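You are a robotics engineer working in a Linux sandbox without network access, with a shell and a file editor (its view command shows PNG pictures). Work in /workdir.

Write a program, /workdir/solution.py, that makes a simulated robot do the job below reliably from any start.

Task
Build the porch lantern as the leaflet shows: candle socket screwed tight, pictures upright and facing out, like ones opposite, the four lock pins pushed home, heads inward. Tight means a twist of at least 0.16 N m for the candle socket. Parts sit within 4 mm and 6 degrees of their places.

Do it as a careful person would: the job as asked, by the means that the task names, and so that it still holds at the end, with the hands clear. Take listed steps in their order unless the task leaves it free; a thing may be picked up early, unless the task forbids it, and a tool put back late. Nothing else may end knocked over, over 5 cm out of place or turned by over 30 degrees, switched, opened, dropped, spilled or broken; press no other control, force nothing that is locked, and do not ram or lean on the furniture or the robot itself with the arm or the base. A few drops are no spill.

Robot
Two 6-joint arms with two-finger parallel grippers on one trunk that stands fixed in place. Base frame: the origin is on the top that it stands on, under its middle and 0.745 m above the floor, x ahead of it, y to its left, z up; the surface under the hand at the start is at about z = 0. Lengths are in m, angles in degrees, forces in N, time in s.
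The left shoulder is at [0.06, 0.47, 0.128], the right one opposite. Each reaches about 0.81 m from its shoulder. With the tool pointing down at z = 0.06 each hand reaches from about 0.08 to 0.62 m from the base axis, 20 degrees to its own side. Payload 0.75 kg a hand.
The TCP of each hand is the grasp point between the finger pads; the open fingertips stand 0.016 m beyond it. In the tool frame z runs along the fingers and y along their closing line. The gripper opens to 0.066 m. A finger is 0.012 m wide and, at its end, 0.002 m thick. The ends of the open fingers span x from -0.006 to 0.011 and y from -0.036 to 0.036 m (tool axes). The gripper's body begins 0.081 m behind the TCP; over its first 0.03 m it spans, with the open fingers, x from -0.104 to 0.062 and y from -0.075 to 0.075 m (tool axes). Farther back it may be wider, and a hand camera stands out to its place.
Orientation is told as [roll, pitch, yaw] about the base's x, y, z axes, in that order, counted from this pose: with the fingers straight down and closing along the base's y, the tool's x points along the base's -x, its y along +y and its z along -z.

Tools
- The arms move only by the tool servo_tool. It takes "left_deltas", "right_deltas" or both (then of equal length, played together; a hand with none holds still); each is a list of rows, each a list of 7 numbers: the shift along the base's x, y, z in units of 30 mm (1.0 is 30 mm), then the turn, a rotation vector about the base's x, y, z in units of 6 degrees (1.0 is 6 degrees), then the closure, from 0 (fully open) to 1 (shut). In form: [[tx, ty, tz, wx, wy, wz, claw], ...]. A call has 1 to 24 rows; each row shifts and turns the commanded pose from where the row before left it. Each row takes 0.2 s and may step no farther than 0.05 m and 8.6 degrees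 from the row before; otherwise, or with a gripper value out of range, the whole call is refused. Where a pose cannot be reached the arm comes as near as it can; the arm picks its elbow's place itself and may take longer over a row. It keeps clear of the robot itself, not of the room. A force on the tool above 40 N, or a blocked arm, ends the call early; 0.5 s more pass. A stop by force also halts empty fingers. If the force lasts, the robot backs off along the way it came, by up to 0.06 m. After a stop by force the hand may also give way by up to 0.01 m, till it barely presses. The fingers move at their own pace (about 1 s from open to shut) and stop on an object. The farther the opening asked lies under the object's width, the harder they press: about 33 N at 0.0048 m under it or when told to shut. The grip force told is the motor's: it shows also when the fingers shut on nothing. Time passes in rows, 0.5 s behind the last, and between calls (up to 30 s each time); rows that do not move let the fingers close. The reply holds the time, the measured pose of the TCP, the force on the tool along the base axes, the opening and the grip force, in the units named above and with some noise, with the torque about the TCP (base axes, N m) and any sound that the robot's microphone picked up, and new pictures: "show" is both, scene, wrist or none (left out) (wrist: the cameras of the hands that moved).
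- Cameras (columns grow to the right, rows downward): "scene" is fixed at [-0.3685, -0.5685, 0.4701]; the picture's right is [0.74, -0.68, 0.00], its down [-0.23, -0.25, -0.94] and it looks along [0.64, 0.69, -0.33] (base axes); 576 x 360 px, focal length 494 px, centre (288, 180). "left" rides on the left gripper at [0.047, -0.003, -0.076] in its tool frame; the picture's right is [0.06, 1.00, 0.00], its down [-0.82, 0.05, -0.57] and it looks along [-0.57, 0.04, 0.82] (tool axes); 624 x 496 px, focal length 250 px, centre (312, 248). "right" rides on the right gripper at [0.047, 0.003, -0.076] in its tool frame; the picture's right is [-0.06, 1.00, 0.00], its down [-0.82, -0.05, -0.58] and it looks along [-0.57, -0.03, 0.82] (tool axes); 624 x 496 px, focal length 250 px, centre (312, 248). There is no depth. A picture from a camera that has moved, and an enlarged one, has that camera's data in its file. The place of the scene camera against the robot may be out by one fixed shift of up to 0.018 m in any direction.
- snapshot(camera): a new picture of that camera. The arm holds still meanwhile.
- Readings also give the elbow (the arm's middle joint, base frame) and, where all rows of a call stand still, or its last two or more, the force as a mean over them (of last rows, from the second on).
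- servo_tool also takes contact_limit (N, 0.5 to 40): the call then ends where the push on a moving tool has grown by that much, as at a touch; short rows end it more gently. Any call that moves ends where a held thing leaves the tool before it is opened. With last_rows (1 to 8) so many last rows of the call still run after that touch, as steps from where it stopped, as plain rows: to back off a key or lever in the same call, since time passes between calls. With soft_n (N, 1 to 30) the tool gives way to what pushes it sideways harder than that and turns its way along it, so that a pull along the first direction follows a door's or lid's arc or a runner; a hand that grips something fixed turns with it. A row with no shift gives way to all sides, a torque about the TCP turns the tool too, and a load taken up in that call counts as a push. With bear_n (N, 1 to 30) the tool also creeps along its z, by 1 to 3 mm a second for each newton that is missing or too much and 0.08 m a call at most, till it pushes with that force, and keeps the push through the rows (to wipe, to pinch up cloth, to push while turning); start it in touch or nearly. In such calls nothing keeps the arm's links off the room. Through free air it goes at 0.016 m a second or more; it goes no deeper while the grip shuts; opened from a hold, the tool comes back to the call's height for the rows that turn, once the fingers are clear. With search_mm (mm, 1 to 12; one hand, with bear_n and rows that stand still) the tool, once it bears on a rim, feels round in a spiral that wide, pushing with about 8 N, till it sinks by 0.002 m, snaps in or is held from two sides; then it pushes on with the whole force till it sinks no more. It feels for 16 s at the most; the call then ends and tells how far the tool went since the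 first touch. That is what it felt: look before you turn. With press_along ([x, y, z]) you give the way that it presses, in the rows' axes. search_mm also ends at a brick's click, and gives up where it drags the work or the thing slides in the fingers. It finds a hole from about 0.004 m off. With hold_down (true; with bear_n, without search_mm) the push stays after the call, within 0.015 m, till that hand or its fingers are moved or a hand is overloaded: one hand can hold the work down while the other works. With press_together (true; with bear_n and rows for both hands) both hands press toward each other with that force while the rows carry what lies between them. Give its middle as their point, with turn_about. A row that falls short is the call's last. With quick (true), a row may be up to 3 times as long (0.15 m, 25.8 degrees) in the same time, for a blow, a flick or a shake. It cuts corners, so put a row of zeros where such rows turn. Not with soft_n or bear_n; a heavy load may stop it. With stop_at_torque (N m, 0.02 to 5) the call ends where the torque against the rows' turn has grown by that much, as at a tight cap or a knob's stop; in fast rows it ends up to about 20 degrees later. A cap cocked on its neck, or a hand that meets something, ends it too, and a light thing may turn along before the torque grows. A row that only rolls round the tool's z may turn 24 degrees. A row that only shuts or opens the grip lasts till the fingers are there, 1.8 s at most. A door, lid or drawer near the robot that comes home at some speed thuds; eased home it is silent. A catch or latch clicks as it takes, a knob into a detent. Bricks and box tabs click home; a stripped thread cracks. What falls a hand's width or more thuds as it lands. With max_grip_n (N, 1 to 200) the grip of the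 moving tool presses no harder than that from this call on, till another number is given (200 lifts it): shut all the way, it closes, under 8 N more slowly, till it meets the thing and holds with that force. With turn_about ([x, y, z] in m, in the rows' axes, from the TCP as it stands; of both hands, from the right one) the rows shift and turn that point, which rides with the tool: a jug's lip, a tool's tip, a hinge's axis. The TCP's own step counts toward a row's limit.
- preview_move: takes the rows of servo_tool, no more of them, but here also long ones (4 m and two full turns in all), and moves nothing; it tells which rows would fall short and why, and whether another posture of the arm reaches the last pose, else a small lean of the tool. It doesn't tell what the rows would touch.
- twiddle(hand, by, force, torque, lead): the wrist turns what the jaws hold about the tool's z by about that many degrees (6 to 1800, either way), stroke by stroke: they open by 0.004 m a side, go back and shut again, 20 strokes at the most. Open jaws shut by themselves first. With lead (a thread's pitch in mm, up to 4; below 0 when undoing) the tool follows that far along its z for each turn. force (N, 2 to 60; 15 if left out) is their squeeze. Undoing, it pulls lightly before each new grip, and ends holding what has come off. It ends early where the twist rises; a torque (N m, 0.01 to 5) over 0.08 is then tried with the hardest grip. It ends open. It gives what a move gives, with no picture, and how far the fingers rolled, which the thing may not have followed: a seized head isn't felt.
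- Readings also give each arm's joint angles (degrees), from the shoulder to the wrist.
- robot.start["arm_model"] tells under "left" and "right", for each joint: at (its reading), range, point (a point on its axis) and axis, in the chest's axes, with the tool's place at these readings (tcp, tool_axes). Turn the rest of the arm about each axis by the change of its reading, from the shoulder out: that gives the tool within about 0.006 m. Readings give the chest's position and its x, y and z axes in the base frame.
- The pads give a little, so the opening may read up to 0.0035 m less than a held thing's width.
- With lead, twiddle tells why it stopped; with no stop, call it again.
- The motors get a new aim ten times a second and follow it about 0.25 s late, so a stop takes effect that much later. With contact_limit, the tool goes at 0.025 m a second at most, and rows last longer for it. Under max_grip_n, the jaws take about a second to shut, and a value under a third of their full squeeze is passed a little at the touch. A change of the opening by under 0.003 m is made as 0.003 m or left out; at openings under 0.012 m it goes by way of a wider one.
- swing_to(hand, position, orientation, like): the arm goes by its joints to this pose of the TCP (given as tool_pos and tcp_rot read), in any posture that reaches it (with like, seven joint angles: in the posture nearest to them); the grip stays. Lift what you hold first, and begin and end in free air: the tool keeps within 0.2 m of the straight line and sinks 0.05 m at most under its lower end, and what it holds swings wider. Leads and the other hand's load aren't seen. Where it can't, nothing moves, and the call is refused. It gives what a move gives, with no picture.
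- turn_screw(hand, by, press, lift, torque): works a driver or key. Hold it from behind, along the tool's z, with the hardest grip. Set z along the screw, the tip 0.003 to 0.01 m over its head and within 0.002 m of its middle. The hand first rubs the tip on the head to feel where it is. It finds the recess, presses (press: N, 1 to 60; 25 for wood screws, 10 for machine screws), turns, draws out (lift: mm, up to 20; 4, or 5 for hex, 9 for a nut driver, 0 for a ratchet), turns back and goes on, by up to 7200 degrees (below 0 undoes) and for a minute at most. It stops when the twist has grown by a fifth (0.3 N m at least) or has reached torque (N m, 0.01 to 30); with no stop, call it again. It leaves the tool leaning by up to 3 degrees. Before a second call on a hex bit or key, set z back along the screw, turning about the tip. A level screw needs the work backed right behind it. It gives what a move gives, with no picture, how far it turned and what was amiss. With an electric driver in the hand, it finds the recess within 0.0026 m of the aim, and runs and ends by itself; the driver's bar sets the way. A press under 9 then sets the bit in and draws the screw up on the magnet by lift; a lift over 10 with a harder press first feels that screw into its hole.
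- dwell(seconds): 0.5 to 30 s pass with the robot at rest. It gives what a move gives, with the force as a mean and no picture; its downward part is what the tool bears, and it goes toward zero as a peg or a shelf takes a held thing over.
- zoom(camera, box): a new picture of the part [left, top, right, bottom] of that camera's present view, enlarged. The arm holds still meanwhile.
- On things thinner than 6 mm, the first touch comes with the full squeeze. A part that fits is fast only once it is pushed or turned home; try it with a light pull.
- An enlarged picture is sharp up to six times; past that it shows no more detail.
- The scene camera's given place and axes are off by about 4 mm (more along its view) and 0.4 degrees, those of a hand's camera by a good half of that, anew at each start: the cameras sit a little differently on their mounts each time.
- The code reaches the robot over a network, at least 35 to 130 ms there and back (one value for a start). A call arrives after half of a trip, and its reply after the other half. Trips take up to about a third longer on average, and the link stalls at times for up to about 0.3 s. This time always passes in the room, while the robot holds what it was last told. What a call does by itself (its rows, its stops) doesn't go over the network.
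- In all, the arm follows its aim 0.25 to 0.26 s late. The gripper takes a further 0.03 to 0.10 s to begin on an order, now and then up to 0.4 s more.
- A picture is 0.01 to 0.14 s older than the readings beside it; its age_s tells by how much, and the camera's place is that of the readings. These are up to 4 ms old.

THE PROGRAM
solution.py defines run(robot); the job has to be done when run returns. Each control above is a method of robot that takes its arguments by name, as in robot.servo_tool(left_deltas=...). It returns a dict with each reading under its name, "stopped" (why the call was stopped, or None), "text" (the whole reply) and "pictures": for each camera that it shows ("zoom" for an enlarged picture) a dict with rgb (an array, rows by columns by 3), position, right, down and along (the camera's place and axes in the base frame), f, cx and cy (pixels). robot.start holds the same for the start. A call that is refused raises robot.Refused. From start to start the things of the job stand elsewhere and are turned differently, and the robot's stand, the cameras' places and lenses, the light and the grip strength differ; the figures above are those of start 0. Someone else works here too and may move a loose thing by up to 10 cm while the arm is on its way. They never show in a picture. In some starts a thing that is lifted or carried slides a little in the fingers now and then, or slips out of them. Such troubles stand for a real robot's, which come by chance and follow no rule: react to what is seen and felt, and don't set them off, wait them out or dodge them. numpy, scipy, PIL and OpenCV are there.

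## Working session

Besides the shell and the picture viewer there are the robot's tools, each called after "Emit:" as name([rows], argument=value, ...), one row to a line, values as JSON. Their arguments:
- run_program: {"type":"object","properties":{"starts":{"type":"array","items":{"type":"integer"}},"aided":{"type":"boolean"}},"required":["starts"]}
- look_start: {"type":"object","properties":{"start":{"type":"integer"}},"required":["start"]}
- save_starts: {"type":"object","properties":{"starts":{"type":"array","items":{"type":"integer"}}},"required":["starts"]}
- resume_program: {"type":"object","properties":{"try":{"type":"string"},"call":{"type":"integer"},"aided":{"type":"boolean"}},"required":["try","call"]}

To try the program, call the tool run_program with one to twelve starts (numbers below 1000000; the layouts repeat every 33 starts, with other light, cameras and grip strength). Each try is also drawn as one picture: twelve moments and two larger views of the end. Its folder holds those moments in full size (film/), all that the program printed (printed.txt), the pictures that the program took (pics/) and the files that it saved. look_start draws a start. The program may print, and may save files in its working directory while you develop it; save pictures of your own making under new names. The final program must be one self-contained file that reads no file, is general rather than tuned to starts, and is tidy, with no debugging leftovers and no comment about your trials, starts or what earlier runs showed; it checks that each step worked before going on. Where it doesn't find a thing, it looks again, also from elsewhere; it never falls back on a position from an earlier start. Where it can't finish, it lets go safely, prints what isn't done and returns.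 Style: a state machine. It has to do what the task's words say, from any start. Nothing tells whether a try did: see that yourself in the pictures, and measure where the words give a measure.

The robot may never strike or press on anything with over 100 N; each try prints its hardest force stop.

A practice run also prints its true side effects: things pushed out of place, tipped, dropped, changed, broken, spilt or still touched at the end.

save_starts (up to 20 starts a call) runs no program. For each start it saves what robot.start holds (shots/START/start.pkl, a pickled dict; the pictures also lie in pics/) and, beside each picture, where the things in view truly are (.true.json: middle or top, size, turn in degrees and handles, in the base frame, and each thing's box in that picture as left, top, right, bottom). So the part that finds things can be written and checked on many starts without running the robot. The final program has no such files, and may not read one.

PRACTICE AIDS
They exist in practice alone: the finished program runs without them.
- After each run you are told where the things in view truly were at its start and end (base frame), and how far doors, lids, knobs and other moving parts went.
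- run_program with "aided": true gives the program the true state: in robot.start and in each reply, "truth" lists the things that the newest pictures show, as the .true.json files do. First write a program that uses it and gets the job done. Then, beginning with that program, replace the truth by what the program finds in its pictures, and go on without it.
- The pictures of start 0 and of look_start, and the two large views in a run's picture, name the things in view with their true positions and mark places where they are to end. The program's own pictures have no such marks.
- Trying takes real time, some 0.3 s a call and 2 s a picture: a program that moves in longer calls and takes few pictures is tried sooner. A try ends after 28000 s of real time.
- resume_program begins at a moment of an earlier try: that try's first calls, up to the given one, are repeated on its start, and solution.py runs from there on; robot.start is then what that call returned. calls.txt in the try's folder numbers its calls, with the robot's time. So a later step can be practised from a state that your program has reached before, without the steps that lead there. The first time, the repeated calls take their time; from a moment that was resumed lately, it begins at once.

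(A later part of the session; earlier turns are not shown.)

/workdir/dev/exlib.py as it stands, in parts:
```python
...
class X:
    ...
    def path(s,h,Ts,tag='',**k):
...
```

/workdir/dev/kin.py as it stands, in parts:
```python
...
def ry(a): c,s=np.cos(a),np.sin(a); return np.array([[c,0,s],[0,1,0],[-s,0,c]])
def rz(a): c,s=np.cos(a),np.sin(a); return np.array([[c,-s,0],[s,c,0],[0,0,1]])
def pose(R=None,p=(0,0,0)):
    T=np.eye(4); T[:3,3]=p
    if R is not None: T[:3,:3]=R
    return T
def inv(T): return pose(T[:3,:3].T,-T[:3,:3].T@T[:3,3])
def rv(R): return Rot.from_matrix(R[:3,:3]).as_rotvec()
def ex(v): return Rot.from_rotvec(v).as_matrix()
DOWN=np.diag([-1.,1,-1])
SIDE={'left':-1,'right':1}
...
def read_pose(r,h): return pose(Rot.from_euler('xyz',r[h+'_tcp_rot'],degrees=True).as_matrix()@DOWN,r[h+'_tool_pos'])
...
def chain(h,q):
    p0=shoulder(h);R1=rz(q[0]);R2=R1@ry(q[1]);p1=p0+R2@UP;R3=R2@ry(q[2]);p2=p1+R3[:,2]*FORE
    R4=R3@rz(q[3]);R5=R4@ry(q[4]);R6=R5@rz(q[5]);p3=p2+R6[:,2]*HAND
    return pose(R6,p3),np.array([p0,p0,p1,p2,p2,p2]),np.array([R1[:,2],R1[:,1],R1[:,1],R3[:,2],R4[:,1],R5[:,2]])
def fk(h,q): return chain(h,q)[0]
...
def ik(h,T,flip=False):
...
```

View /workdir/start0/pics/000_scene.png

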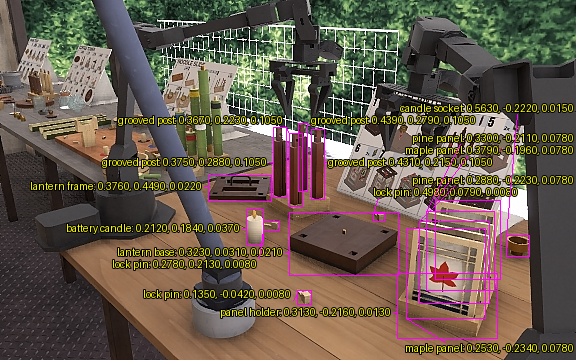

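```bash
cd /workdir; cat dev/mont.py dev/truth.py; ls runs; ls runs/007_start0/pics | grep png | tr '\n' ' '; echo; ls runs/011_start0/pics | grep png | tr '\n' ' '; echo; cat shots/0/pics/000_left.true.json 2>/dev/null | head -60; ls shots/0 shots/0/pics
```

```text
import sys,cv2,numpy as np
def mont(fs,out,cols=3,w=624,h=496):
    ims=[]
    for f in fs:
        im=cv2.imread(f) if isinstance(f,str) else f
        s=min(w/im.shape[1],h/im.shape[0])
        r=cv2.resize(im,None,fx=s,fy=s,interpolation=cv2.INTER_AREA if s<1 else cv2.INTER_CUBIC)
        t=np.zeros((h,w,3),np.uint8);t[:r.shape[0],:r.shape[1]]=r[:h,:w]
        if isinstance(f,str): cv2.putText(t,f.split('/')[-1][:-4],(3,14),0,.5,(0,255,255),1)
        ims.append(t)
    while len(ims)%cols: ims.append(np.zeros_like(ims[0]))
    cv2.imwrite(out,np.vstack([np.hstack(ims[i:i+cols]) for i in range(0,len(ims),cols)]))
if __name__=='__main__':
    cols=int(sys.argv[1]);w=int(sys.argv[2])
    mont(sys.argv[3:],'/workdir/dev/a.png',cols,w,int(w*496/624))
import json,numpy as np
def things(s):
    th={}
    for c in ('scene','left','right'):
        for t in json.load(open(f'/workdir/shots/{s}/pics/000_{c}.true.json'))['things']: th[(t['name'],tuple(t['centre']))]=t
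    return list(th.values())
002_start1
004_start0
005_start0
006_start0
007_start0
008_start0
009_start0
010_start0
011_start0
000_left.png 000_right.png 000_scene.png 004_zoom.png 007_zoom.png 008_left.png 010_left.png 012_left.png 013_zoom.png 016_zoom.png 021_zoom.png 023_zoom.png 027_zoom.png 033_zoom.png 038_zoom.png 043_zoom.png 049_zoom.png 054_zoom.png 059_zoom.png 065_zoom.png 070_zoom.png 076_zoom.png 081_zoom.png 086_zoom.png 090_zoom.png 
000_left.png 000_right.png 000_scene.png 012_left.png 014_left.png 017_left.png 022_zoom.png 023_zoom.png 025_zoom.png 027_zoom.png 050_right.png 052_right.png 058_right.png 062_zoom.png 063_zoom.png 065_zoom.png 068_zoom.png 
{"time_s": 0.0, "things": [{"name": "lantern base", "centre": [0.323, 0.031, 0.021], "size": [0.16, 0.16, 0.042], "yaw": -172.0, "tilt": 0, "foot_top_z": [0.0, 0.042], "box": [114, 27, 289, 188]}, {"name": "battery candle", "centre": [0.212, 0.184, 0.037], "size": [0.034, 0.034, 0.073], "yaw": -67.0, "tilt": 0, "foot_top_z": [0.0, 0.073], "box": [349, 0, 394, 43]}, {"name": "grooved post", "centre": [0.375, 0.288, 0.105], "size": [0.022, 0.022, 0.193], "yaw": -97.0, "tilt": 0, "foot_top_z": [0.009, 0.202], "box": [405, 184, 482, 282]}, {"name": "grooved post", "centre": [0.439, 0.279, 0.105], "size": [0.022, 0.022, 0.193], "yaw": -7.0, "tilt": 0, "foot_top_z": [0.009, 0.202], "box": [385, 244, 434, 334]}, {"name": "lock pin", "centre": [0.278, 0.213, 0.008], "size": [0.04, 0.012, 0.016], "yaw": -67.0, "tilt": 0, "foot_top_z": [0.0, 0.016], "box": [357, 92, 393, 110]}, {"name": "grooved post", "centre": [0.367, 0.223, 0.105], "size": [0.022, 0.022, 0.193], "yaw": -97.0, "tilt": 0, "foot_top_z": [0.009, 0.202], "box": [357, 170, 409, 264]}, {"name": "lock pin", "centre": [0.135, -0.042, 0.008], "size":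 [0.04, 0.012, 0.016], "yaw": -109.0, "tilt": 0, "foot_top_z": [0.0, 0.016]}, {"name": "grooved post", "centre": [0.431, 0.215, 0.105], "size": [0.022, 0.022, 0.193], "yaw": -7.0, "tilt": 0, "foot_top_z": [0.009, 0.202], "box": [341, 215, 380, 321]}, {"name": "lock pin", "centre": [0.498, 0.079, 0.008], "size": [0.04, 0.012, 0.016], "yaw": -117.0, "tilt": 0, "foot_top_z": [0.0, 0.016], "box": [243, 230, 269, 247]}, {"name": "maple panel", "centre": [0.253, -0.234, 0.078], "size": [0.106, 0.005, 0.139], "yaw": -73.0, "tilt": 3, "foot_top_z": [0.008, 0.147]}, {"name": "pine panel", "centre": [0.288, -0.223, 0.078], "size": [0.106, 0.005, 0.139], "yaw": -73.0, "tilt": 3, "foot_top_z": [0.008, 0.147], "box": [0, 30, 16, 43]}, {"name": "maple panel", "centre": [0.379, -0.196, 0.078], "size": [0.106, 0.005, 0.139], "yaw": -73.0, "tilt": 3, "foot_top_z": [0.008, 0.147], "box": [0, 127, 72, 152]}, {"name": "pine panel", "centre": [0.33, -0.211, 0.078], "size": [0.106, 0.005, 0.139], "yaw": -73.0, "tilt": 3, "foot_top_z": [0.008, 0.147], "box": [0, 80, 46, 99]}, {"name": "lantern frame", "centre": [0.376, 0.449, 0.022], "size": [0.152, 0.152, 0.044], "yaw": 135.0, "tilt": 0, "foot_top_z": [0.0, 0.044], "box": [443, 122, 588, 236]}, {"name": "candle socket", "centre": [0.563, -0.222, 0.015], "size": [0.042, 0.042, 0.03], "yaw": 157.0, "tilt": 0, "foot_top_z": [0.0, 0.03]}, {"name": "panel holder", "centre": [0.313, -0.216, 0.013], "size": [0.124, 0.164, 0.026], "yaw": -73.0, "tilt": 0, "foot_top_z": [0.0, 0.026], "box": [0, 0, 99, 156]}]}shots/0:
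pics
start.pkl

shots/0/pics:
000_left.json
000_left.png
000_left.true.json
000_right.json
000_right.png
000_right.true.json
000_scene.json
000_scene.png
000_scene.true.json
```

```bash
cd /workdir; cat dev/e3.py dev/e4.py; cat dev/lag.py
```

```text
def run(robot):
    x=X(robot)
    x.goto('right',pose(tool(0,30),[.3,-.45,.3]))
    h='left';T=pose(tool(-60,30),[.27,.05,.24])
    x.goto(h,T);x.call('dwell','dwell',seconds=30);x.call('dwell','dwell',seconds=30)
    for a in(.01,.1,.4,2):
        for i in range(8): x.path(h,[T@pose(rz(np.radians(a*(i%2==0))))]*3,f'spin{a}')
    x.call('dwell','dwell',seconds=30)
    for a in(.1,.5,3):
        for i in range(8): x.path(h,[pose(None,[a/1e3*(i%2==0),0,0])@T]*3,f'x{a}')
    x.save()
def run(robot):
    x=Y(robot)
    try: go(x)
    finally: x.save()
def go(x):
    x.to('right',pose(tool(60,40),[.25,-.3,.3]))
    G=pose(tool(-7,20),[.3672,.2232,.155])
    x.width('left',.042);x.to('left',back(G,.08));x.lin('left',back(G,.02),tag='pre');x.lin('left',G,tag='grasp');x.settle('left',G)
    x.snap('left','pregrasp');x.width('left',0);x.snap('left','grasped');x.lin('left',up(G,.05),tag='lift');x.snap('left','lifted')
    S=pose(tool(-45,20),[.29,.10,.27]);x.to('left',up(G,.08));x.to('left',S)
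    look(x,'right',[.29,.1,.135],75,65,.07,4,'post foot');zoom_at(x,'right',[.29,.1,.2],1.2,'post')
    S=pose(tool(-100,20),[.29,.10,.27]);x.to('left',S);zoom_at(x,'right',[.29,.1,.135],4,'post foot')
    look(x,'right',[.29,.1,.295],80,80,.09,5,'post head')
    x.to('right',pose(tool(60,40),[.25,-.25,.3]))
    x.to('left',up(G,.08));x.lin('left',up(G,.03),tag='hover');x.settle('left',up(G,.026));x.lin('left',up(G,.001),.004,tag='down',contact_limit=15);x.width('left',.04);x.lin('left',back(G,.08),tag='back')
    x.to('left',pose(tool(-60,30),[.2,.2,.3]))
    P=pose(tool(107,20),[.2515,-.2345,.138])
    x.width('right',.03);x.to('right',back(P,.06));x.lin('right',P,tag='panel');x.settle('right',P);x.snap('right','pregrasp');x.width('right',0);x.snap('right','grasped')
    x.lin('right',up(P,.04),tag='lift');x.lin('right',up(P,.16),.02,tag='lift');x.to('right',pose(tool(20,20),[.27,-.1,.3]));x.snap('right','held')
    look(x,'left',[.27,-.1,.24],-75,80,.13,1.5,'panel');zoom_at(x,'left',[.222,-.117,.175],5,'panel corner')
    x.to('right',pose(tool(90,20),[.27,-.1,.3]));zoom_at(x,'left',[.27,-.05,.175],5,'panel corner')
    x.to('right',pose(tool(180,10),[.27,-.1,.3]));zoom_at(x,'left',[.27,-.1,.24],1.5,'panel back')
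import sys,pickle,glob; sys.path.insert(0,'dev')
from kin import *
from scipy.optimize import least_squares
np.set_printoptions(precision=2,suppress=True,linewidth=220)
st=pickle.load(open('shots/0/start.pkl','rb'))
def grav(h,q):
    T,P,A=chain(h,q);w=P[3]
    ms=[(.8,(P[0]+P[2])/2),(.6,(P[2]+w)/2),(.8,w+T[:3,2]*.09)]
    tau=np.zeros(6)
    for k,(m,c) in enumerate(ms):
        n=(2,4,6)[k];tau[:n]+=(np.cross(c-P[:n],[0,0,-9.8*m])*A[:n]).sum(1)
    return tau
for h in SIDE:
    seqs=[]
    for f in sorted(glob.glob('runs/*/log.pkl')):
        log=pickle.load(open(f,'rb'));c=read_pose(st,h);seq=[]
        for l in log:
            rows=l['args'].get(h+'_deltas')
            if not rows: continue
            Ts=[]
            for r in rows:
                c=pose(ex(np.radians(6)*np.array(r[3:6]))@c[:3,:3],c[:3,3]+.03*np.array(r[:3]));Ts.append(c)
            if np.abs(np.array(rows)[:,:6]).max()<1e-6: continue
            seq.append((Ts,ik(h,read_pose(l['reply'],h)),f[5:8]))
        seqs.append(seq)
    # per call: joint aims, final q
    data=[[(np.array([ik(h,T) for T in Ts]),q,np.linalg.inv(jac(h,q)),grav(h,q),Ts[-1],f) for Ts,q,f in seq] for seq in seqs]
    def f(x,out=False):
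        d=x[:6];res=[]
        for seq in data:
            y=ik(h,read_pose(st,h))
            for A,q,Ji,g,T,nm in seq:
                off=Ji@np.r_[x[6:9],x[9:12]]+x[12:18]*g
                for a in A: y=np.clip(y,a+off-d,a+off+d)
                e=q-y;y=y+e*x[18]
                if .3<q[4] and q[2]>.5 and (nm!='008' or len(res)%3==0) or out: res.append(np.r_[np.degrees(e),(np.linalg.inv(Ji)@e)[:3]*1e3] if out else np.degrees(e))
                elif nm=='008': res.append(np.degrees(e)*.3)
        return np.array(res) if out else np.r_[np.ravel(res),x[12:18]*10]
    s=least_squares(f,np.r_[np.radians([.3,.5,.4,.3,.3,.3]),np.zeros(12),.5],x_scale=np.r_[[.002]*18,1],loss='soft_l1',f_scale=.2,max_nfev=25)
    r=f(s.x,True)
    print(h,'d',np.degrees(s.x[:6]),'off',s.x[6:9]*1e3,np.degrees(s.x[9:12]),'sag',np.degrees(s.x[12:18]),s.x[18],'rms',np.sqrt((r**2).mean(0)),'med',np.median(np.abs(r),0)*1.48)
    print(r[-16:])
```

```bash
cd /workdir; P=runs/007_start0/pics; python dev/mont.py 3 560 $P/021_zoom.png $P/027_zoom.png $P/033_zoom.png $P/038_zoom.png $P/043_zoom.png $P/049_zoom.png $P/054_zoom.png $P/059_zoom.png $P/076_zoom.png; cp dev/a.png dev/m1.png; Q=runs/011_start0/pics; python dev/mont.py 3 560 $Q/014_left.png $Q/022_zoom.png $Q/027_zoom.png $Q/052_right.png $Q/062_zoom.png $Q/063_zoom.png $P/081_zoom.png $P/065_zoom.png $P/086_zoom.png; cp dev/a.png dev/m2.png
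```

```text
(no output)
```

View /workdir/dev/m1.png

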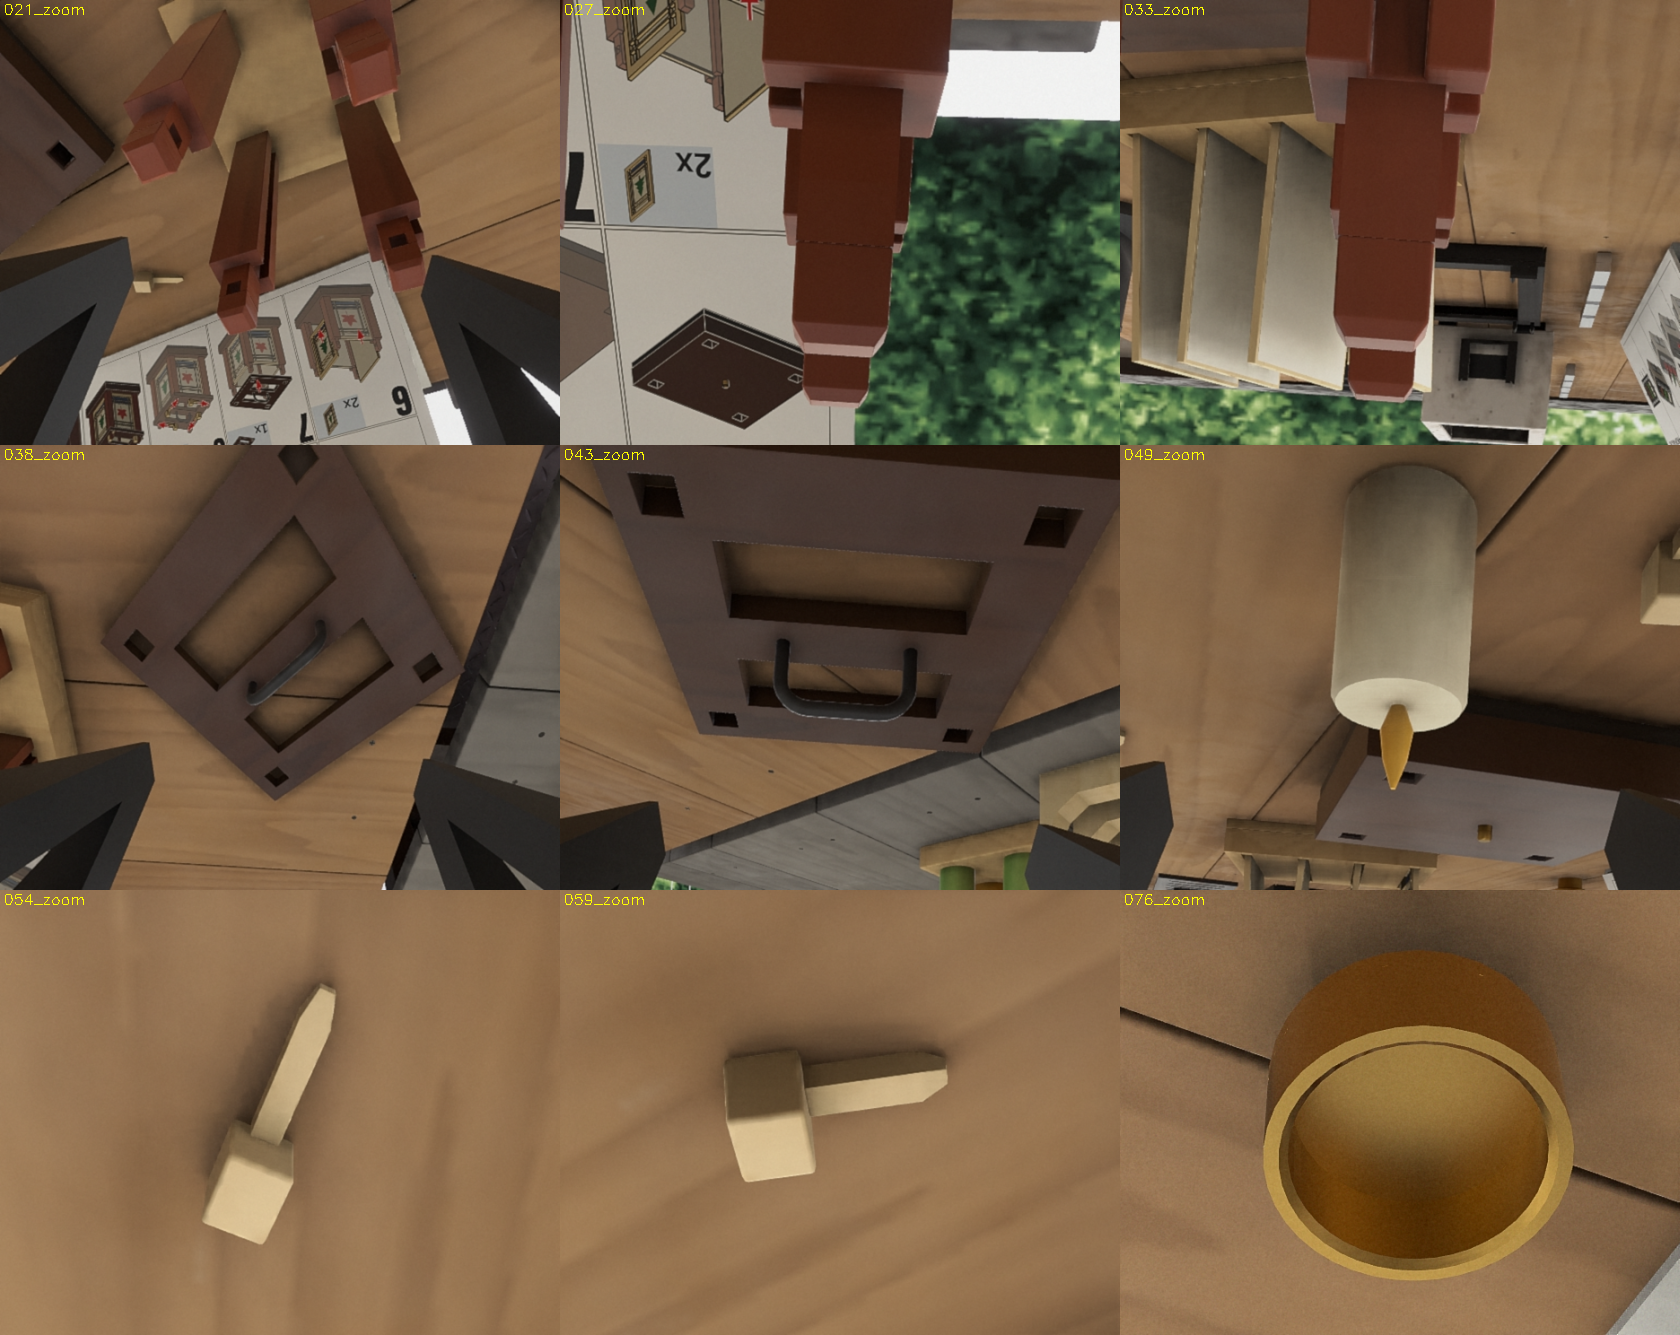

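View /workdir/dev/m2.png

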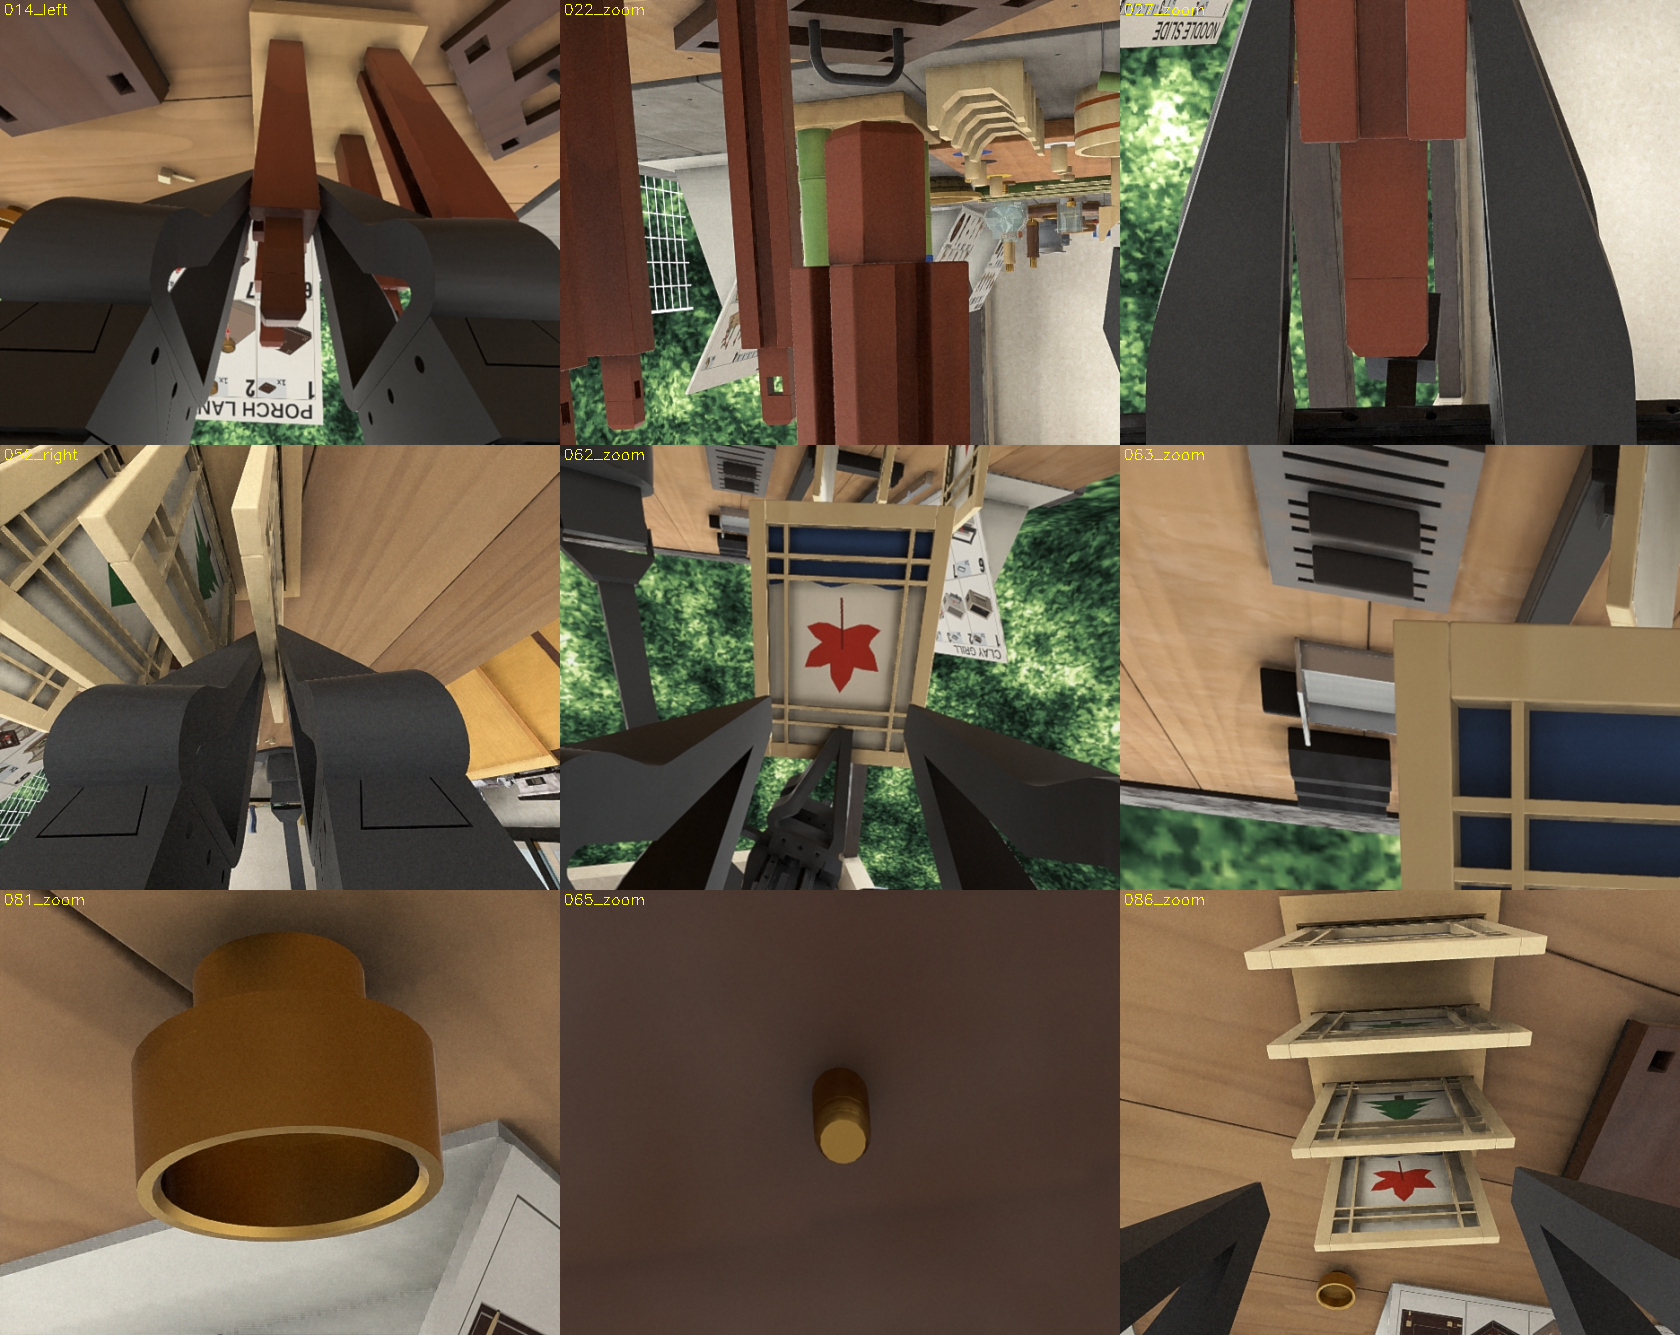

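```bash
cd /workdir; cat > dev/t.py <<'E'
import sys,pickle; sys.path.insert(0,'dev')
from kin import *
np.set_printoptions(precision=2,suppress=True,linewidth=220)
for run in ('009','010'):
    log=pickle.load(open(f'runs/{run}_start0/log.pkl','rb'))
    print(run,len(log),[ (t,sum(l['tag']==t for l in log)) for t in dict.fromkeys(l['tag'] for l in log)])
log=pickle.load(open(f'runs/010_start0/log.pkl','rb'))
for l in log[1:]:
    r=l['reply'];q=ik('left',read_pose(r,'left'));a=ik('left',l['cmd']['left'])
    print(l['tag'],round(r['time'],1),np.degrees(a-q))
E
python dev/t.py | cut -c1-150
```

```text
009 122 [('', 2), ('zero', 8), ('tiny1', 12), ('tiny8', 12), ('small8', 12), ('down10', 12), ('down10slow', 12), ('down10fast', 12), ('downlimit', 12)
010 61 [('', 2), ('dwell', 3), ('spin0.01', 8), ('spin0.1', 8), ('spin0.4', 8), ('spin2', 8), ('x0.1', 8), ('x0.5', 8), ('x3', 8)]
 6.1 [-0.36 -0.88  0.35  0.98 -0.7  -0.55]
dwell 36.7 [-0.35 -0.29 -0.05  0.99 -0.49 -0.64]
dwell 67.2 [-0.32 -0.13 -0.01  0.9  -0.5  -0.66]
spin0.01 68.4 [-0.32 -0.13 -0.01  0.9  -0.5  -0.65]
spin0.01 69.5 [-0.32 -0.13 -0.01  0.9  -0.5  -0.66]
spin0.01 70.7 [-0.32 -0.13 -0.01  0.9  -0.5  -0.65]
spin0.01 71.8 [-0.32 -0.13 -0.01  0.9  -0.5  -0.66]
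spin0.01 73.0 [-0.32 -0.13 -0.01  0.9  -0.5  -0.65]
spin0.01 74.1 [-0.32 -0.13  0.    0.9  -0.52 -0.66]
spin0.01 75.2 [-0.34 -0.14  0.02  0.97 -0.52 -0.79]
spin0.01 76.4 [-0.34 -0.14  0.02  0.97 -0.52 -0.8 ]
spin0.1 77.5 [-0.34 -0.14  0.02  0.97 -0.52 -0.7 ]
spin0.1 78.7 [-0.34 -0.14  0.02  0.97 -0.52 -0.8 ]
spin0.1 79.8 [-0.32 -0.1  -0.07  0.89 -0.38 -0.56]
spin0.1 81.0 [-0.32 -0.1  -0.07  0.89 -0.38 -0.66]
spin0.1 82.1 [-0.32 -0.1  -0.07  0.89 -0.38 -0.56]
spin0.1 83.3 [-0.32 -0.1  -0.07  0.89 -0.38 -0.66]
spin0.1 84.4 [-0.32 -0.1  -0.07  0.89 -0.38 -0.56]
spin0.1 85.6 [-0.32 -0.1  -0.07  0.89 -0.38 -0.66]
spin0.4 86.7 [-0.37 -0.13 -0.02  1.39 -0.47 -1.09]
spin0.4 87.9 [-0.34 -0.12 -0.03  1.26 -0.47 -1.04]
spin0.4 89.0 [-0.35 -0.07 -0.1   1.13 -0.36 -1.11]
spin0.4 90.2 [-0.37 -0.07 -0.07  1.09 -0.38 -1.07]
spin0.4 91.3 [-0.37 -0.07 -0.06  1.1  -0.4  -0.67]
spin0.4 92.5 [-0.37 -0.07 -0.04  1.1  -0.42 -1.07]
spin0.4 93.6 [-0.37 -0.07 -0.04  1.1  -0.42 -0.67]
spin0.4 94.8 [-0.37 -0.07 -0.04  1.1  -0.42 -1.07]
spin2 95.9 [-0.35 -0.1  -0.01  0.83 -0.44 -0.31]
spin2 97.1 [-0.37 -0.08 -0.05  1.21 -0.4  -1.48]
spin2 98.3 [-0.38 -0.07 -0.06  1.25 -0.4  -0.81]
spin2 99.4 [-0.38 -0.09  0.    0.98 -0.45 -1.02]
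spin2 100.6 [-0.37 -0.08 -0.06  1.18 -0.19 -0.68]
spin2 101.7 [-0.36 -0.13  0.03  1.11 -0.73 -1.07]
spin2 102.9 [-0.37 -0.09 -0.04  1.02 -0.51 -0.69]
spin2 104.0 [-0.36 -0.08 -0.24  1.2  -0.2  -1.11]
dwell 134.6 [-0.4  -0.02 -0.3   1.22 -0.21 -1.16]
x0.1 135.7 [-0.38  0.05 -0.41  1.21 -0.06 -1.14]
x0.1 136.9 [-0.4   0.04 -0.4   1.22 -0.06 -0.98]
x0.1 138.0 [-0.38  0.05 -0.39  1.21 -0.07 -0.96]
x0.1 139.2 [-0.4   0.04 -0.38  1.22 -0.08 -0.98]
x0.1 140.3 [-0.38  0.03 -0.36  1.2  -0.1  -0.96]
x0.1 141.4 [-0.39  0.02 -0.33  1.21 -0.12 -0.97]
x0.1 142.6 [-0.37  0.02 -0.3   1.2  -0.14 -0.95]
x0.1 143.8 [-0.35  0.01 -0.31  1.19 -0.12 -0.93]
x0.5 144.9 [-0.28  0.05 -0.36  1.15 -0.12 -0.84]
x0.5 146.1 [-0.34 -0.01 -0.28  1.19 -0.13 -0.92]
x0.5 147.2 [-0.27  0.03 -0.34  1.14 -0.12 -0.83]
x0.5 148.3 [-0.35  0.01 -0.32  1.19 -0.1  -0.92]
x0.5 149.5 [-0.28  0.05 -0.36  1.15 -0.12 -0.84]
x0.5 150.6 [-0.34 -0.01 -0.28  1.19 -0.13 -0.92]
x0.5 151.9 [-0.27  0.03 -0.32  1.14 -0.14 -0.83]
x0.5 153.0 [-0.34 -0.01 -0.27  1.19 -0.15 -0.92]
x3 154.2 [-0.06  0.21 -0.48  0.96 -0.17 -0.63]
x3 155.3 [-0.47 -0.04 -0.19  1.21 -0.19 -0.96]
x3 156.5 [-0.19  0.2  -0.49  1.15 -0.14 -0.86]
x3 157.6 [-0.57 -0.06 -0.2   1.26 -0.15 -1.07]
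x3 158.8 [-0.22  0.18 -0.51  1.17 -0.11 -0.89]
x3 159.9 [-0.59 -0.07 -0.19  1.27 -0.16 -1.09]
x3 161.0 [-0.2   0.18 -0.48  1.04 -0.14 -0.81]
x3 162.2 [-0.67 -0.06 -0.18  1.44 -0.16 -1.26]
```

```bash
cd /workdir; cat > dev/e5.py <<'E'
import pickle
np.set_printoptions(precision=2,suppress=True,linewidth=200)
def tool(az,tilt,spin=0.0): return rz(np.radians(az))@ry(-np.radians(tilt))@DOWN@rz(np.radians(spin))
PLAY=np.radians([.22,.42,.40,.24,.25,.23])
def grav(h,q):
    T,P,A=chain(h,q);w=P[3]
    ms=[(.8,(P[0]+P[2])/2),(.6,(P[2]+w)/2),(.8,w+T[:3,2]*.09)]
    tau=np.zeros(6)
    for k,(m,c) in enumerate(ms):
        n=(2,4,6)[k];tau[:n]+=(np.cross(c-P[:n],[0,0,-9.8*m])*A[:n]).sum(1)
    return tau
SAG=np.radians([0,0,0,-.5,-.5,0])
def run(robot):
    rng=np.random.default_rng(1);last=robot.start;log=[]
    cmd={}
    for h in SIDE:
        last=robot.swing_to(hand=h,position=last[h+'_tool_pos'],orientation=last[h+'_tcp_rot'])
        cmd[h]=read_pose(robot.start,h);print(last['text'][:200])
    raw={h:cmd[h].copy() for h in SIDE}
    Q=lambda h: ik(h,read_pose(last,h))
    def go(paths,tag,ramp=1,gain=.6,relax=True):
        nonlocal last
        A={};sg={}
        for h,qs in paths.items():
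            prev=Q(h);p=np.zeros(6);a=[]
            for q in qs:
                d=q-prev;p=np.where(np.abs(d)>np.radians(.02),PLAY*np.sign(d),p);prev=q;a.append(q+p+SAG*grav(h,q))
            c=ik(h,cmd[h]);e=qs[-1]+SAG*grav(h,qs[-1]);sg[h]=np.sign(p)
            a=[c+(a[0]-c)*(i+1)/ramp for i in range(ramp)]+a[1:]+[a[-1]]*2
            if relax: a+=[a[-1]+(e-a[-1])*(i+1)/ramp for i in range(ramp)]
            A[h]=a
        n=max(map(len,A.values()));rows={};q0={h:Q(h) for h in SIDE};raws={}
        for h,a in A.items():
            a=[None]*(n-len(a))+a;rr=[];raws[h]=[]
            for q in a:
                c=cmd[h];T=c if q is None else fk(h,q);w=rv(T[:3,:3]@c[:3,:3].T);d=T[:3,3]-c[:3,3]
                rr.append([float(v) for v in [*(d/.03),*(w/np.radians(6)),0]]);cmd[h]=T;raw[h]=pose(ex(w)@raw[h][:3,:3],raw[h][:3,3]+d);raws[h].append(ik(h,raw[h]))
            rows[h]=rr
        for i in range(0,n,24):
            last=robot.servo_tool(**{h+'_deltas':r[i:i+24] for h,r in rows.items()})
            if last['stopped']: print(last['stopped'])
        for h in A:
            miss=Q(h)-paths[h][-1];cmd[h]=fk(h,ik(h,cmd[h])+gain*miss*(sg[h]!=0))
            log.append(dict(h=h,tag=tag,q0=q0[h],q=Q(h),goal=paths[h][-1],raw=np.array(raws[h]),sg=sg[h],t=last['time'],force=last[h+'_wrist_force']))
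    for k in range(36):
        goal={}
        for h in SIDE:
            while 1:
                T=pose(tool(SIDE[h]*rng.uniform(-20,90),rng.uniform(0,60),rng.uniform(-60,60)),[rng.uniform(.22,.45),-SIDE[h]*rng.uniform(.14,.4),rng.uniform(.27,.33)]);q=ik(h,T)
                if q is not None and .4<q[4]<2.1 and q[2]>.6 and abs(q[3])<1.6 and abs(q[5])<2.2: break
            goal[h]=q
        paths={}
        for h in SIDE:
            a,b=Q(h),goal[h]
            for n in range(1,99):
                qs=[a+(b-a)*i/n for i in range(n+1)];Ts=[fk(h,q) for q in qs]
                if all(np.linalg.norm(u[:3,3]-v[:3,3])<.03 and np.linalg.norm(rv(u[:3,:3].T@v[:3,:3]))<.11 for u,v in zip(Ts,Ts[1:])): break
            paths[h]=qs[1:]
        go(paths,'big')
        mode=k%3
        for i in range(5):
            go({h:[np.where(np.abs(goal[h]-Q(h))>np.radians(.05),goal[h],Q(h))] for h in SIDE},f'm{mode}c{i}',ramp=(1,8,1)[mode],relax=mode!=2,gain=(.6,.9,.9)[mode])
            for h,l in zip(SIDE,log[-2:]): l['want']=goal[h]
        go({h:[ik(h,pose(None,[0,0,-.002*i])@fk(h,Q(h))) for i in range(1,4)] for h in SIDE},f'm{mode}down')
    pickle.dump(log,open('log.pkl','wb'))
E
cat dev/kin.py dev/e5.py > solution.py
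```

```text
(no output)
```

Emit:
run_program(starts=[0])

```text
start 0: the program ran to its end; ended at 616 s after 259 calls; force stops 0; side effects: none; picture: runs/012_start0/film.png
truly, at the start (base frame, m): lantern base middle [0.323, 0.031, 0.021], turned -172.0 degrees; battery candle middle [0.212, 0.184, 0.037], turned -67.0 degrees; grooved post middle [0.375, 0.288, 0.105], turned -97.0 degrees; grooved post middle [0.439, 0.279, 0.105], turned -7.0 degrees; lock pin middle [0.278, 0.213, 0.008], turned -67.0 degrees; grooved post middle [0.367, 0.223, 0.105], turned -97.0 degrees; lock pin middle [0.135, -0.042, 0.008], turned -109.0 degrees; grooved post middle [0.431, 0.215, 0.105], turned -7.0 degrees; lock pin middle [0.498, 0.079, 0.008], turned -117.0 degrees; maple panel middle [0.253, -0.234, 0.078], turned -73.0 degrees; pine panel middle [0.288, -0.223, 0.078], turned -73.0 degrees; maple panel middle [0.379, -0.196, 0.078], turned -73.0 degrees; pine panel middle [0.33, -0.211, 0.078], turned -73.0 degrees; lantern frame middle [0.376, 0.449, 0.022], turned 135.0 degrees; candle socket middle [0.563, -0.222, 0.015], turned 157.0 degrees; panel holder middle [0.313, -0.216, 0.013], turned -73.0 degrees
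truly, at the end (base frame, m): lantern base middle [0.323, 0.031, 0.021], turned -172.0 degrees; battery candle middle [0.212, 0.184, 0.037], turned -67.0 degrees; grooved post middle [0.375, 0.288, 0.105], turned -97.0 degrees; grooved post middle [0.439, 0.279, 0.105], turned -7.0 degrees; lock pin middle [0.278, 0.213, 0.008], turned -67.0 degrees; grooved post middle [0.367, 0.223, 0.105], turned -97.0 degrees; lock pin middle [0.135, -0.042, 0.008], turned -109.0 degrees; grooved post middle [0.431, 0.215, 0.105], turned -7.0 degrees; lock pin middle [0.498, 0.079, 0.008], turned -117.0 degrees; maple panel middle [0.253, -0.234, 0.078], turned -73.0 degrees; pine panel middle [0.288, -0.223, 0.078], turned -73.0 degrees; maple panel middle [0.379, -0.196, 0.078], turned -73.0 degrees; pine panel middle [0.33, -0.211, 0.078], turned -73.0 degrees; lantern frame middle [0.376, 0.449, 0.022], turned 135.0 degrees; candle socket middle [0.563, -0.222, 0.015], turned 157.0 degrees; panel holder middle [0.313, -0.216, 0.013], turned -73.0 degrees
time: 0.8
left_tool_pos: [0.3195, 0.1521, 0.2686]
left_tcp_rot: [1.0, 0.7, -0.1]
left_wrist_force: [-0.3, 0.4, 3.0]
left_ft_torque: [-0.05, -0.04, 0.0]
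left_grip_width: 0.066
left_gripper_force: 0.1
l
time: 1.6
left_tool_pos: [0.3195, 0.1521, 0.2683]
left_tcp_rot: [1.1, 0.7, -0.1]
left_wrist_force: [-0.8, 0.4, 1.9]
left_ft_torque: [-0.12, -0.03, 0.01]
left_grip_width: 0.066
left_gripper_force: 0.0
```

```bash
cd /workdir; cat > dev/t.py <<'E'
import sys,pickle; sys.path.insert(0,'dev')
from kin import *
np.set_printoptions(precision=2,suppress=True,linewidth=220)
exec(open('dev/e5.py').read().split('def run')[0])
log=pickle.load(open(f'runs/012_start0/log.pkl','rb'))
tip=lambda h,q: fk(h,q)[:3,3]-[0,0,.0]
def err(l):
    g=l.get('want',l['goal']);T=fk(l['h'],g);p=inv(T)@np.r_[T[:3,3]-[0,0,.1],1]
    return ((fk(l['h'],l['q'])-T)@p)[:3]*1e3
for tag in sorted({l['tag'] for l in log}):
    L=[l for l in log if l['tag']==tag];E=np.array([err(l) for l in L]);e=np.degrees([l['q']-l.get('want',l['goal']) for l in L])
    print(tag,'xy med %.2f 90%% %.2f z %.2f'%(*np.percentile(np.hypot(E[:,0],E[:,1]),[50,90]),E[:,2].std()),np.sqrt((e**2).mean(0)),'over',np.array([(e[:,j]*[l['sg'][j] for l in L])[[l['sg'][j]!=0 for l in L]].mean() for j in range(6)]))
for h in SIDE:
    L=[l for l in log if l['tag']=='big' and l['h']==h]
    for j in range(6):
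        y=np.degrees([l['raw'][-2][j]-l['q'][j] for l in L]);X=np.array([[l['sg'][j],grav(h,l['q'])[j],1] for l in L])
        c=np.linalg.lstsq(X,y,rcond=1e-6)[0];print(h,j,c,(y-X@c).std().round(2), X[:,1].std().round(2))
E
python dev/t.py
```

```text
big xy med 2.35 90% 4.27 z 2.90 [0.62 0.61 0.79 1.01 1.11 0.82] over [0.35 0.07 0.08 0.47 0.18 0.27]
m0c0 xy med 1.05 90% 2.15 z 1.99 [0.34 0.35 0.35 0.49 0.42 0.51] over [-0.21 -0.18 -0.15 -0.29 -0.21 -0.29]
m0c1 xy med 1.17 90% 2.40 z 1.28 [0.15 0.2  0.2  0.33 0.25 0.28] over [-0.04 -0.07 -0.02 -0.12 -0.09 -0.07]
m0c2 xy med 0.73 90% 1.85 z 0.92 [0.15 0.16 0.16 0.23 0.21 0.32] over [ 0.06 -0.05 -0.03  0.06 -0.04  0.07]
m0c3 xy med 1.18 90% 2.00 z 1.01 [0.15 0.15 0.19 0.16 0.21 0.24] over [ 0.04 -0.03  0.05  0.08  0.09  0.17]
m0c4 xy med 1.01 90% 1.58 z 1.21 [0.1  0.16 0.17 0.16 0.24 0.21] over [0.01 0.04 0.04 0.03 0.16 0.04]
m0down xy med 0.84 90% 1.87 z 1.34 [0.1  0.17 0.31 0.23 0.23 0.27] over [  nan -0.1  -0.15  0.06 -0.08  0.14]
m1c0 xy med 1.19 90% 2.59 z 1.76 [0.27 0.43 0.38 0.42 0.49 0.32] over [-0.09 -0.23 -0.16 -0.28 -0.27 -0.13]
m1c1 xy med 1.27 90% 2.07 z 1.58 [0.22 0.22 0.27 0.2  0.23 0.27] over [ 0.09 -0.02  0.11  0.08  0.08  0.16]
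m1c2 xy med 1.60 90% 2.29 z 1.22 [0.17 0.13 0.23 0.24 0.27 0.25] over [0.12 0.06 0.15 0.17 0.11 0.14]
m1c3 xy med 1.68 90% 2.34 z 1.27 [0.22 0.17 0.23 0.29 0.29 0.36] over [0.12 0.06 0.15 0.19 0.16 0.16]
m1c4 xy med 1.33 90% 3.16 z 1.69 [0.23 0.15 0.31 0.29 0.24 0.39] over [0.06 0.02 0.17 0.08 0.14 0.08]
m1down xy med 0.93 90% 2.41 z 1.43 [0.09 0.16 0.26 0.2  0.26 0.25] over [  nan -0.07 -0.06  0.08  0.04  0.09]
m2c0 xy med 1.28 90% 2.05 z 1.44 [0.19 0.34 0.37 0.31 0.56 0.31] over [-0.11 -0.26 -0.23 -0.17 -0.33 -0.16]
m2c1 xy med 0.99 90% 1.86 z 1.07 [0.16 0.15 0.21 0.21 0.21 0.32] over [0.06 0.05 0.13 0.06 0.09 0.25]
m2c2 xy med 0.99 90% 1.65 z 0.73 [0.14 0.12 0.13 0.21 0.23 0.31] over [0.05 0.03 0.05 0.1  0.14 0.26]
m2c3 xy med 1.05 90% 2.19 z 0.75 [0.21 0.09 0.13 0.27 0.24 0.38] over [ 0.16  0.01 -0.    0.18  0.09  0.22]
m2c4 xy med 1.39 90% 2.32 z 1.14 [0.21 0.1  0.19 0.27 0.33 0.3 ] over [0.16 0.01 0.14 0.17 0.27 0.21]
m2down xy med 1.16 90% 2.20 z 1.44 [0.16 0.11 0.29 0.17 0.25 0.26] over [  nan -0.06 -0.07  0.11  0.07  0.12]
left 0 [ 0.11  0.   -0.14] 0.26 0.0
left 1 [ 0.61 -0.25  0.65] 0.35 1.29
left 2 [ 0.47 -0.32  0.26] 0.44 0.2
left 3 [ 0.24 -0.33  0.08] 0.26 0.26
left 4 [ 0.23  0.16 -0.06] 0.28 0.15
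left 5 [ 0.22  0.   -0.31] 0.39 0.0
right 0 [ 0.22  0.   -0.45] 0.33 0.0
right 1 [ 0.42 -0.2  -0.12] 0.4 1.08
right 2 [ 0.3  -0.43  0.8 ] 0.39 0.15
right 3 [ 0.1 -1.2  0.4] 0.32 0.24
right 4 [0.22 0.72 0.16] 0.47 0.12
right 5 [ 0.17 -0.   -0.66] 0.47 0.0/workdir/dev/t.py:12: RuntimeWarning: Mean of empty slice.
  print(tag,'xy med %.2f 90%% %.2f z %.2f'%(*np.percentile(np.hypot(E[:,0],E[:,1]),[50,90]),E[:,2].std()),np.sqrt((e**2).mean(0)),'over',np.array([(e[:,j]*[l['sg'][j] for l in L])[[l['sg'][j]!=0 for l in L]].mean() for j in range(6)]))
numpy/_core/_methods.py:144: RuntimeWarning: invalid value encountered in scalar divide
  ret = ret.dtype.type(ret / rcount)
```

```bash
cd /workdir; cat > dev/t.py <<'E'
import sys,pickle; sys.path.insert(0,'dev')
from kin import *
np.set_printoptions(precision=2,suppress=True,linewidth=220)
log=pickle.load(open(f'runs/012_start0/log.pkl','rb'))
B=np.linspace(-2.5,2.5,251)
for h in SIDE:
  L=[l for l in log if l['h']==h];ep=[L[i:i+7] for i in range(0,len(L),7)]
  for j in range(6):
    out=[]
    for d in np.arange(.05,.7,.025):
      for cr in (0,.01,.03):
        R=[];bb=[]
        for e in ep:
            r=[]
            for l in e[1:6]:
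                y=np.full(len(B),np.degrees(l['q0'][j]))
                for a in np.degrees(l['raw'][:,j]): y=np.clip(y,a-B-d,a-B+d);y+=cr*(a-B-y)
                y+=3*cr*(a-B-y)
                r.append(np.degrees(l['q'][j])-y)
            r=np.array(r);c=(r**2).sum(0);k=c.argmin();R.append(r[:,k]);bb.append(B[k])
        R=np.array(R);out.append((np.sqrt((R**2).mean()),d,cr,[np.sqrt((R[m::3]**2).mean()) for m in range(3)],np.array(bb)))
    o=min(out,key=lambda o:o[0]);print(h,j,'rms %.3f d %.2f cr %.2f'%o[:3],np.round(o[3],2),o[4][:14])
L=[l for l in log if l['h']=='left'];ep=[L[i:i+7] for i in range(0,len(L),7)]
for e in ep[1:3]:
    for l in e: print(l['tag'],'aim',np.degrees(l['raw'][-10 if 'm1c' in l['tag'] else -2]-e[1]['want']),'q',np.degrees(l['q']-e[1]['want']))
E
python dev/t.py
```

```text
left 0 rms 0.109 d 0.20 cr 0.03 [0.1  0.13 0.09] [-0.16  0.12  0.22  0.34  0.12  0.1  -0.26 -0.04  0.22 -0.1  -0.18 -0.4  -0.2  -0.22]
left 1 rms 0.087 d 0.45 cr 0.01 [0.1  0.09 0.07] [-0.8  -0.48 -0.3  -0.22 -0.58 -0.66  0.16 -0.14 -0.38 -0.28 -0.06 -0.6  -0.3  -0.26]
left 2 rms 0.138 d 0.43 cr 0.03 [0.14 0.16 0.11] [-0.78 -0.62 -0.76 -0.52 -0.66 -0.54 -0.84 -0.94 -1.06 -0.94 -0.82 -0.78 -0.76 -1.22]
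left 3 rms 0.158 d 0.20 cr 0.01 [0.17 0.18 0.13] [ 0.28  0.1  -0.48  0.12  0.24 -0.06  0.02  0.12  0.   -0.1   0.18 -0.32  0.18  0.18]
left 4 rms 0.152 d 0.20 cr 0.03 [0.14 0.15 0.16] [ 0.1  -0.18 -0.04 -0.24 -0.04 -0.08 -0.1   0.24  0.1   0.34 -0.1  -0.16 -0.22  0.28]
left 5 rms 0.203 d 0.05 cr 0.00 [0.2  0.23 0.16] [-0.3   0.08  0.16  0.22  0.16  0.1  -0.2  -0.16  0.24 -0.2  -0.66 -0.74 -0.54 -0.32]
right 0 rms 0.121 d 0.23 cr 0.03 [0.1  0.12 0.14] [ 0.02 -0.02 -0.08 -0.08 -0.18 -0.14 -0.64 -0.38 -0.68 -0.38 -0.14 -0.5  -0.24 -0.5 ]
right 1 rms 0.103 d 0.43 cr 0.00 [0.1  0.12 0.09] [-0.02 -0.82 -0.92 -0.28 -0.86 -0.86 -0.14 -0.7  -0.68 -0.5  -1.2  -0.74 -0.72 -0.76]
right 2 rms 0.139 d 0.38 cr 0.00 [0.13 0.16 0.12] [-0.42 -0.02 -0.4  -0.18 -0.56 -0.62 -0.78 -0.44 -0.4  -0.46  0.   -0.66 -0.84 -0.58]
right 3 rms 0.145 d 0.18 cr 0.03 [0.1  0.16 0.17] [ 0.44  0.    0.5   0.22  0.2  -0.02  0.58  0.44  0.66  0.42  0.12  0.64  0.62  0.84]
right 4 rms 0.155 d 0.20 cr 0.03 [0.15 0.15 0.16] [-0.16 -0.46 -0.14 -0.38 -0.26 -0.06  0.66  0.04  0.36  0.32 -0.32  0.44  0.68 -0.02]
right 5 rms 0.179 d 0.10 cr 0.01 [0.14 0.19 0.2 ] [-0.06  0.02  0.04 -0.14 -0.06 -0.3  -0.46 -0.44 -0.72 -0.38 -0.06 -0.32 -0.06 -0.7 ]
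big aim [-0.67 -0.96 -1.29  1.29  0.51 -0.19] q [-0.27  0.14 -0.25  0.75  0.02  0.04]
m1c0 aim [-0.07 -1.07 -0.32  0.36  0.29  0.04] q [-0.21 -0.1  -0.19  0.36  0.59  0.08]
m1c1 aim [ 0.12 -0.17 -0.12  0.03  0.02 -0.24] q [-0.16 -0.06  0.11 -0.01  0.19  0.03]
m1c2 aim [ 0.26 -0.09 -1.03  0.27 -0.16 -0.  ] q [ 0.16 -0.13 -0.03 -0.32  0.02  0.4 ]
m1c3 aim [-0.32  0.01 -0.62  0.52  0.09 -0.25] q [-0.52  0.06 -0.1   0.53  0.43 -0.52]
m1c4 aim [ 0.59 -0.87 -0.22 -0.44 -0.17  0.68] q [ 0.25 -0.04  0.19 -0.34  0.07  0.09]
m1down aim [ 0.4  -0.46  0.96  0.43 -1.05 -0.61] q [ 0.14 -0.05  1.18  0.25 -0.37 -0.84]
big aim [ 0.79  0.27 -2.31 -1.24  1.98 -0.15] q [ 0.46  0.98 -1.24 -0.64  1.73 -0.6 ]
m2c0 aim [ 0.09 -0.34 -0.75 -0.37  0.46  0.25] q [-0.    0.4  -0.44 -0.06  0.87  0.11]
m2c1 aim [ 0.3  -0.7  -0.35 -0.3  -0.34 -0.31] q [ 0.14  0.   -0.02  0.06 -0.07 -0.21]
m2c2 aim [ 0.08 -0.28 -0.75 -0.84  0.22  0.33] q [ 0.06  0.02 -0.08 -0.16  0.13 -0.22]
m2c3 aim [ 0.03 -0.27 -0.32 -0.22 -0.38  0.55] q [-0.02  0.02  0.22 -0.04 -0.29  0.5 ]
m2c4 aim [ 0.25 -0.25 -1.34 -0.46  0.37 -0.37] q [-0.    0.01 -0.17 -0.04  0.09 -0.58]
m2down aim [ 0.27 -0.85  0.75 -0.93 -1.05  0.72] q [-0.02 -0.09  0.81 -0.19 -0.73  0.36]
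```

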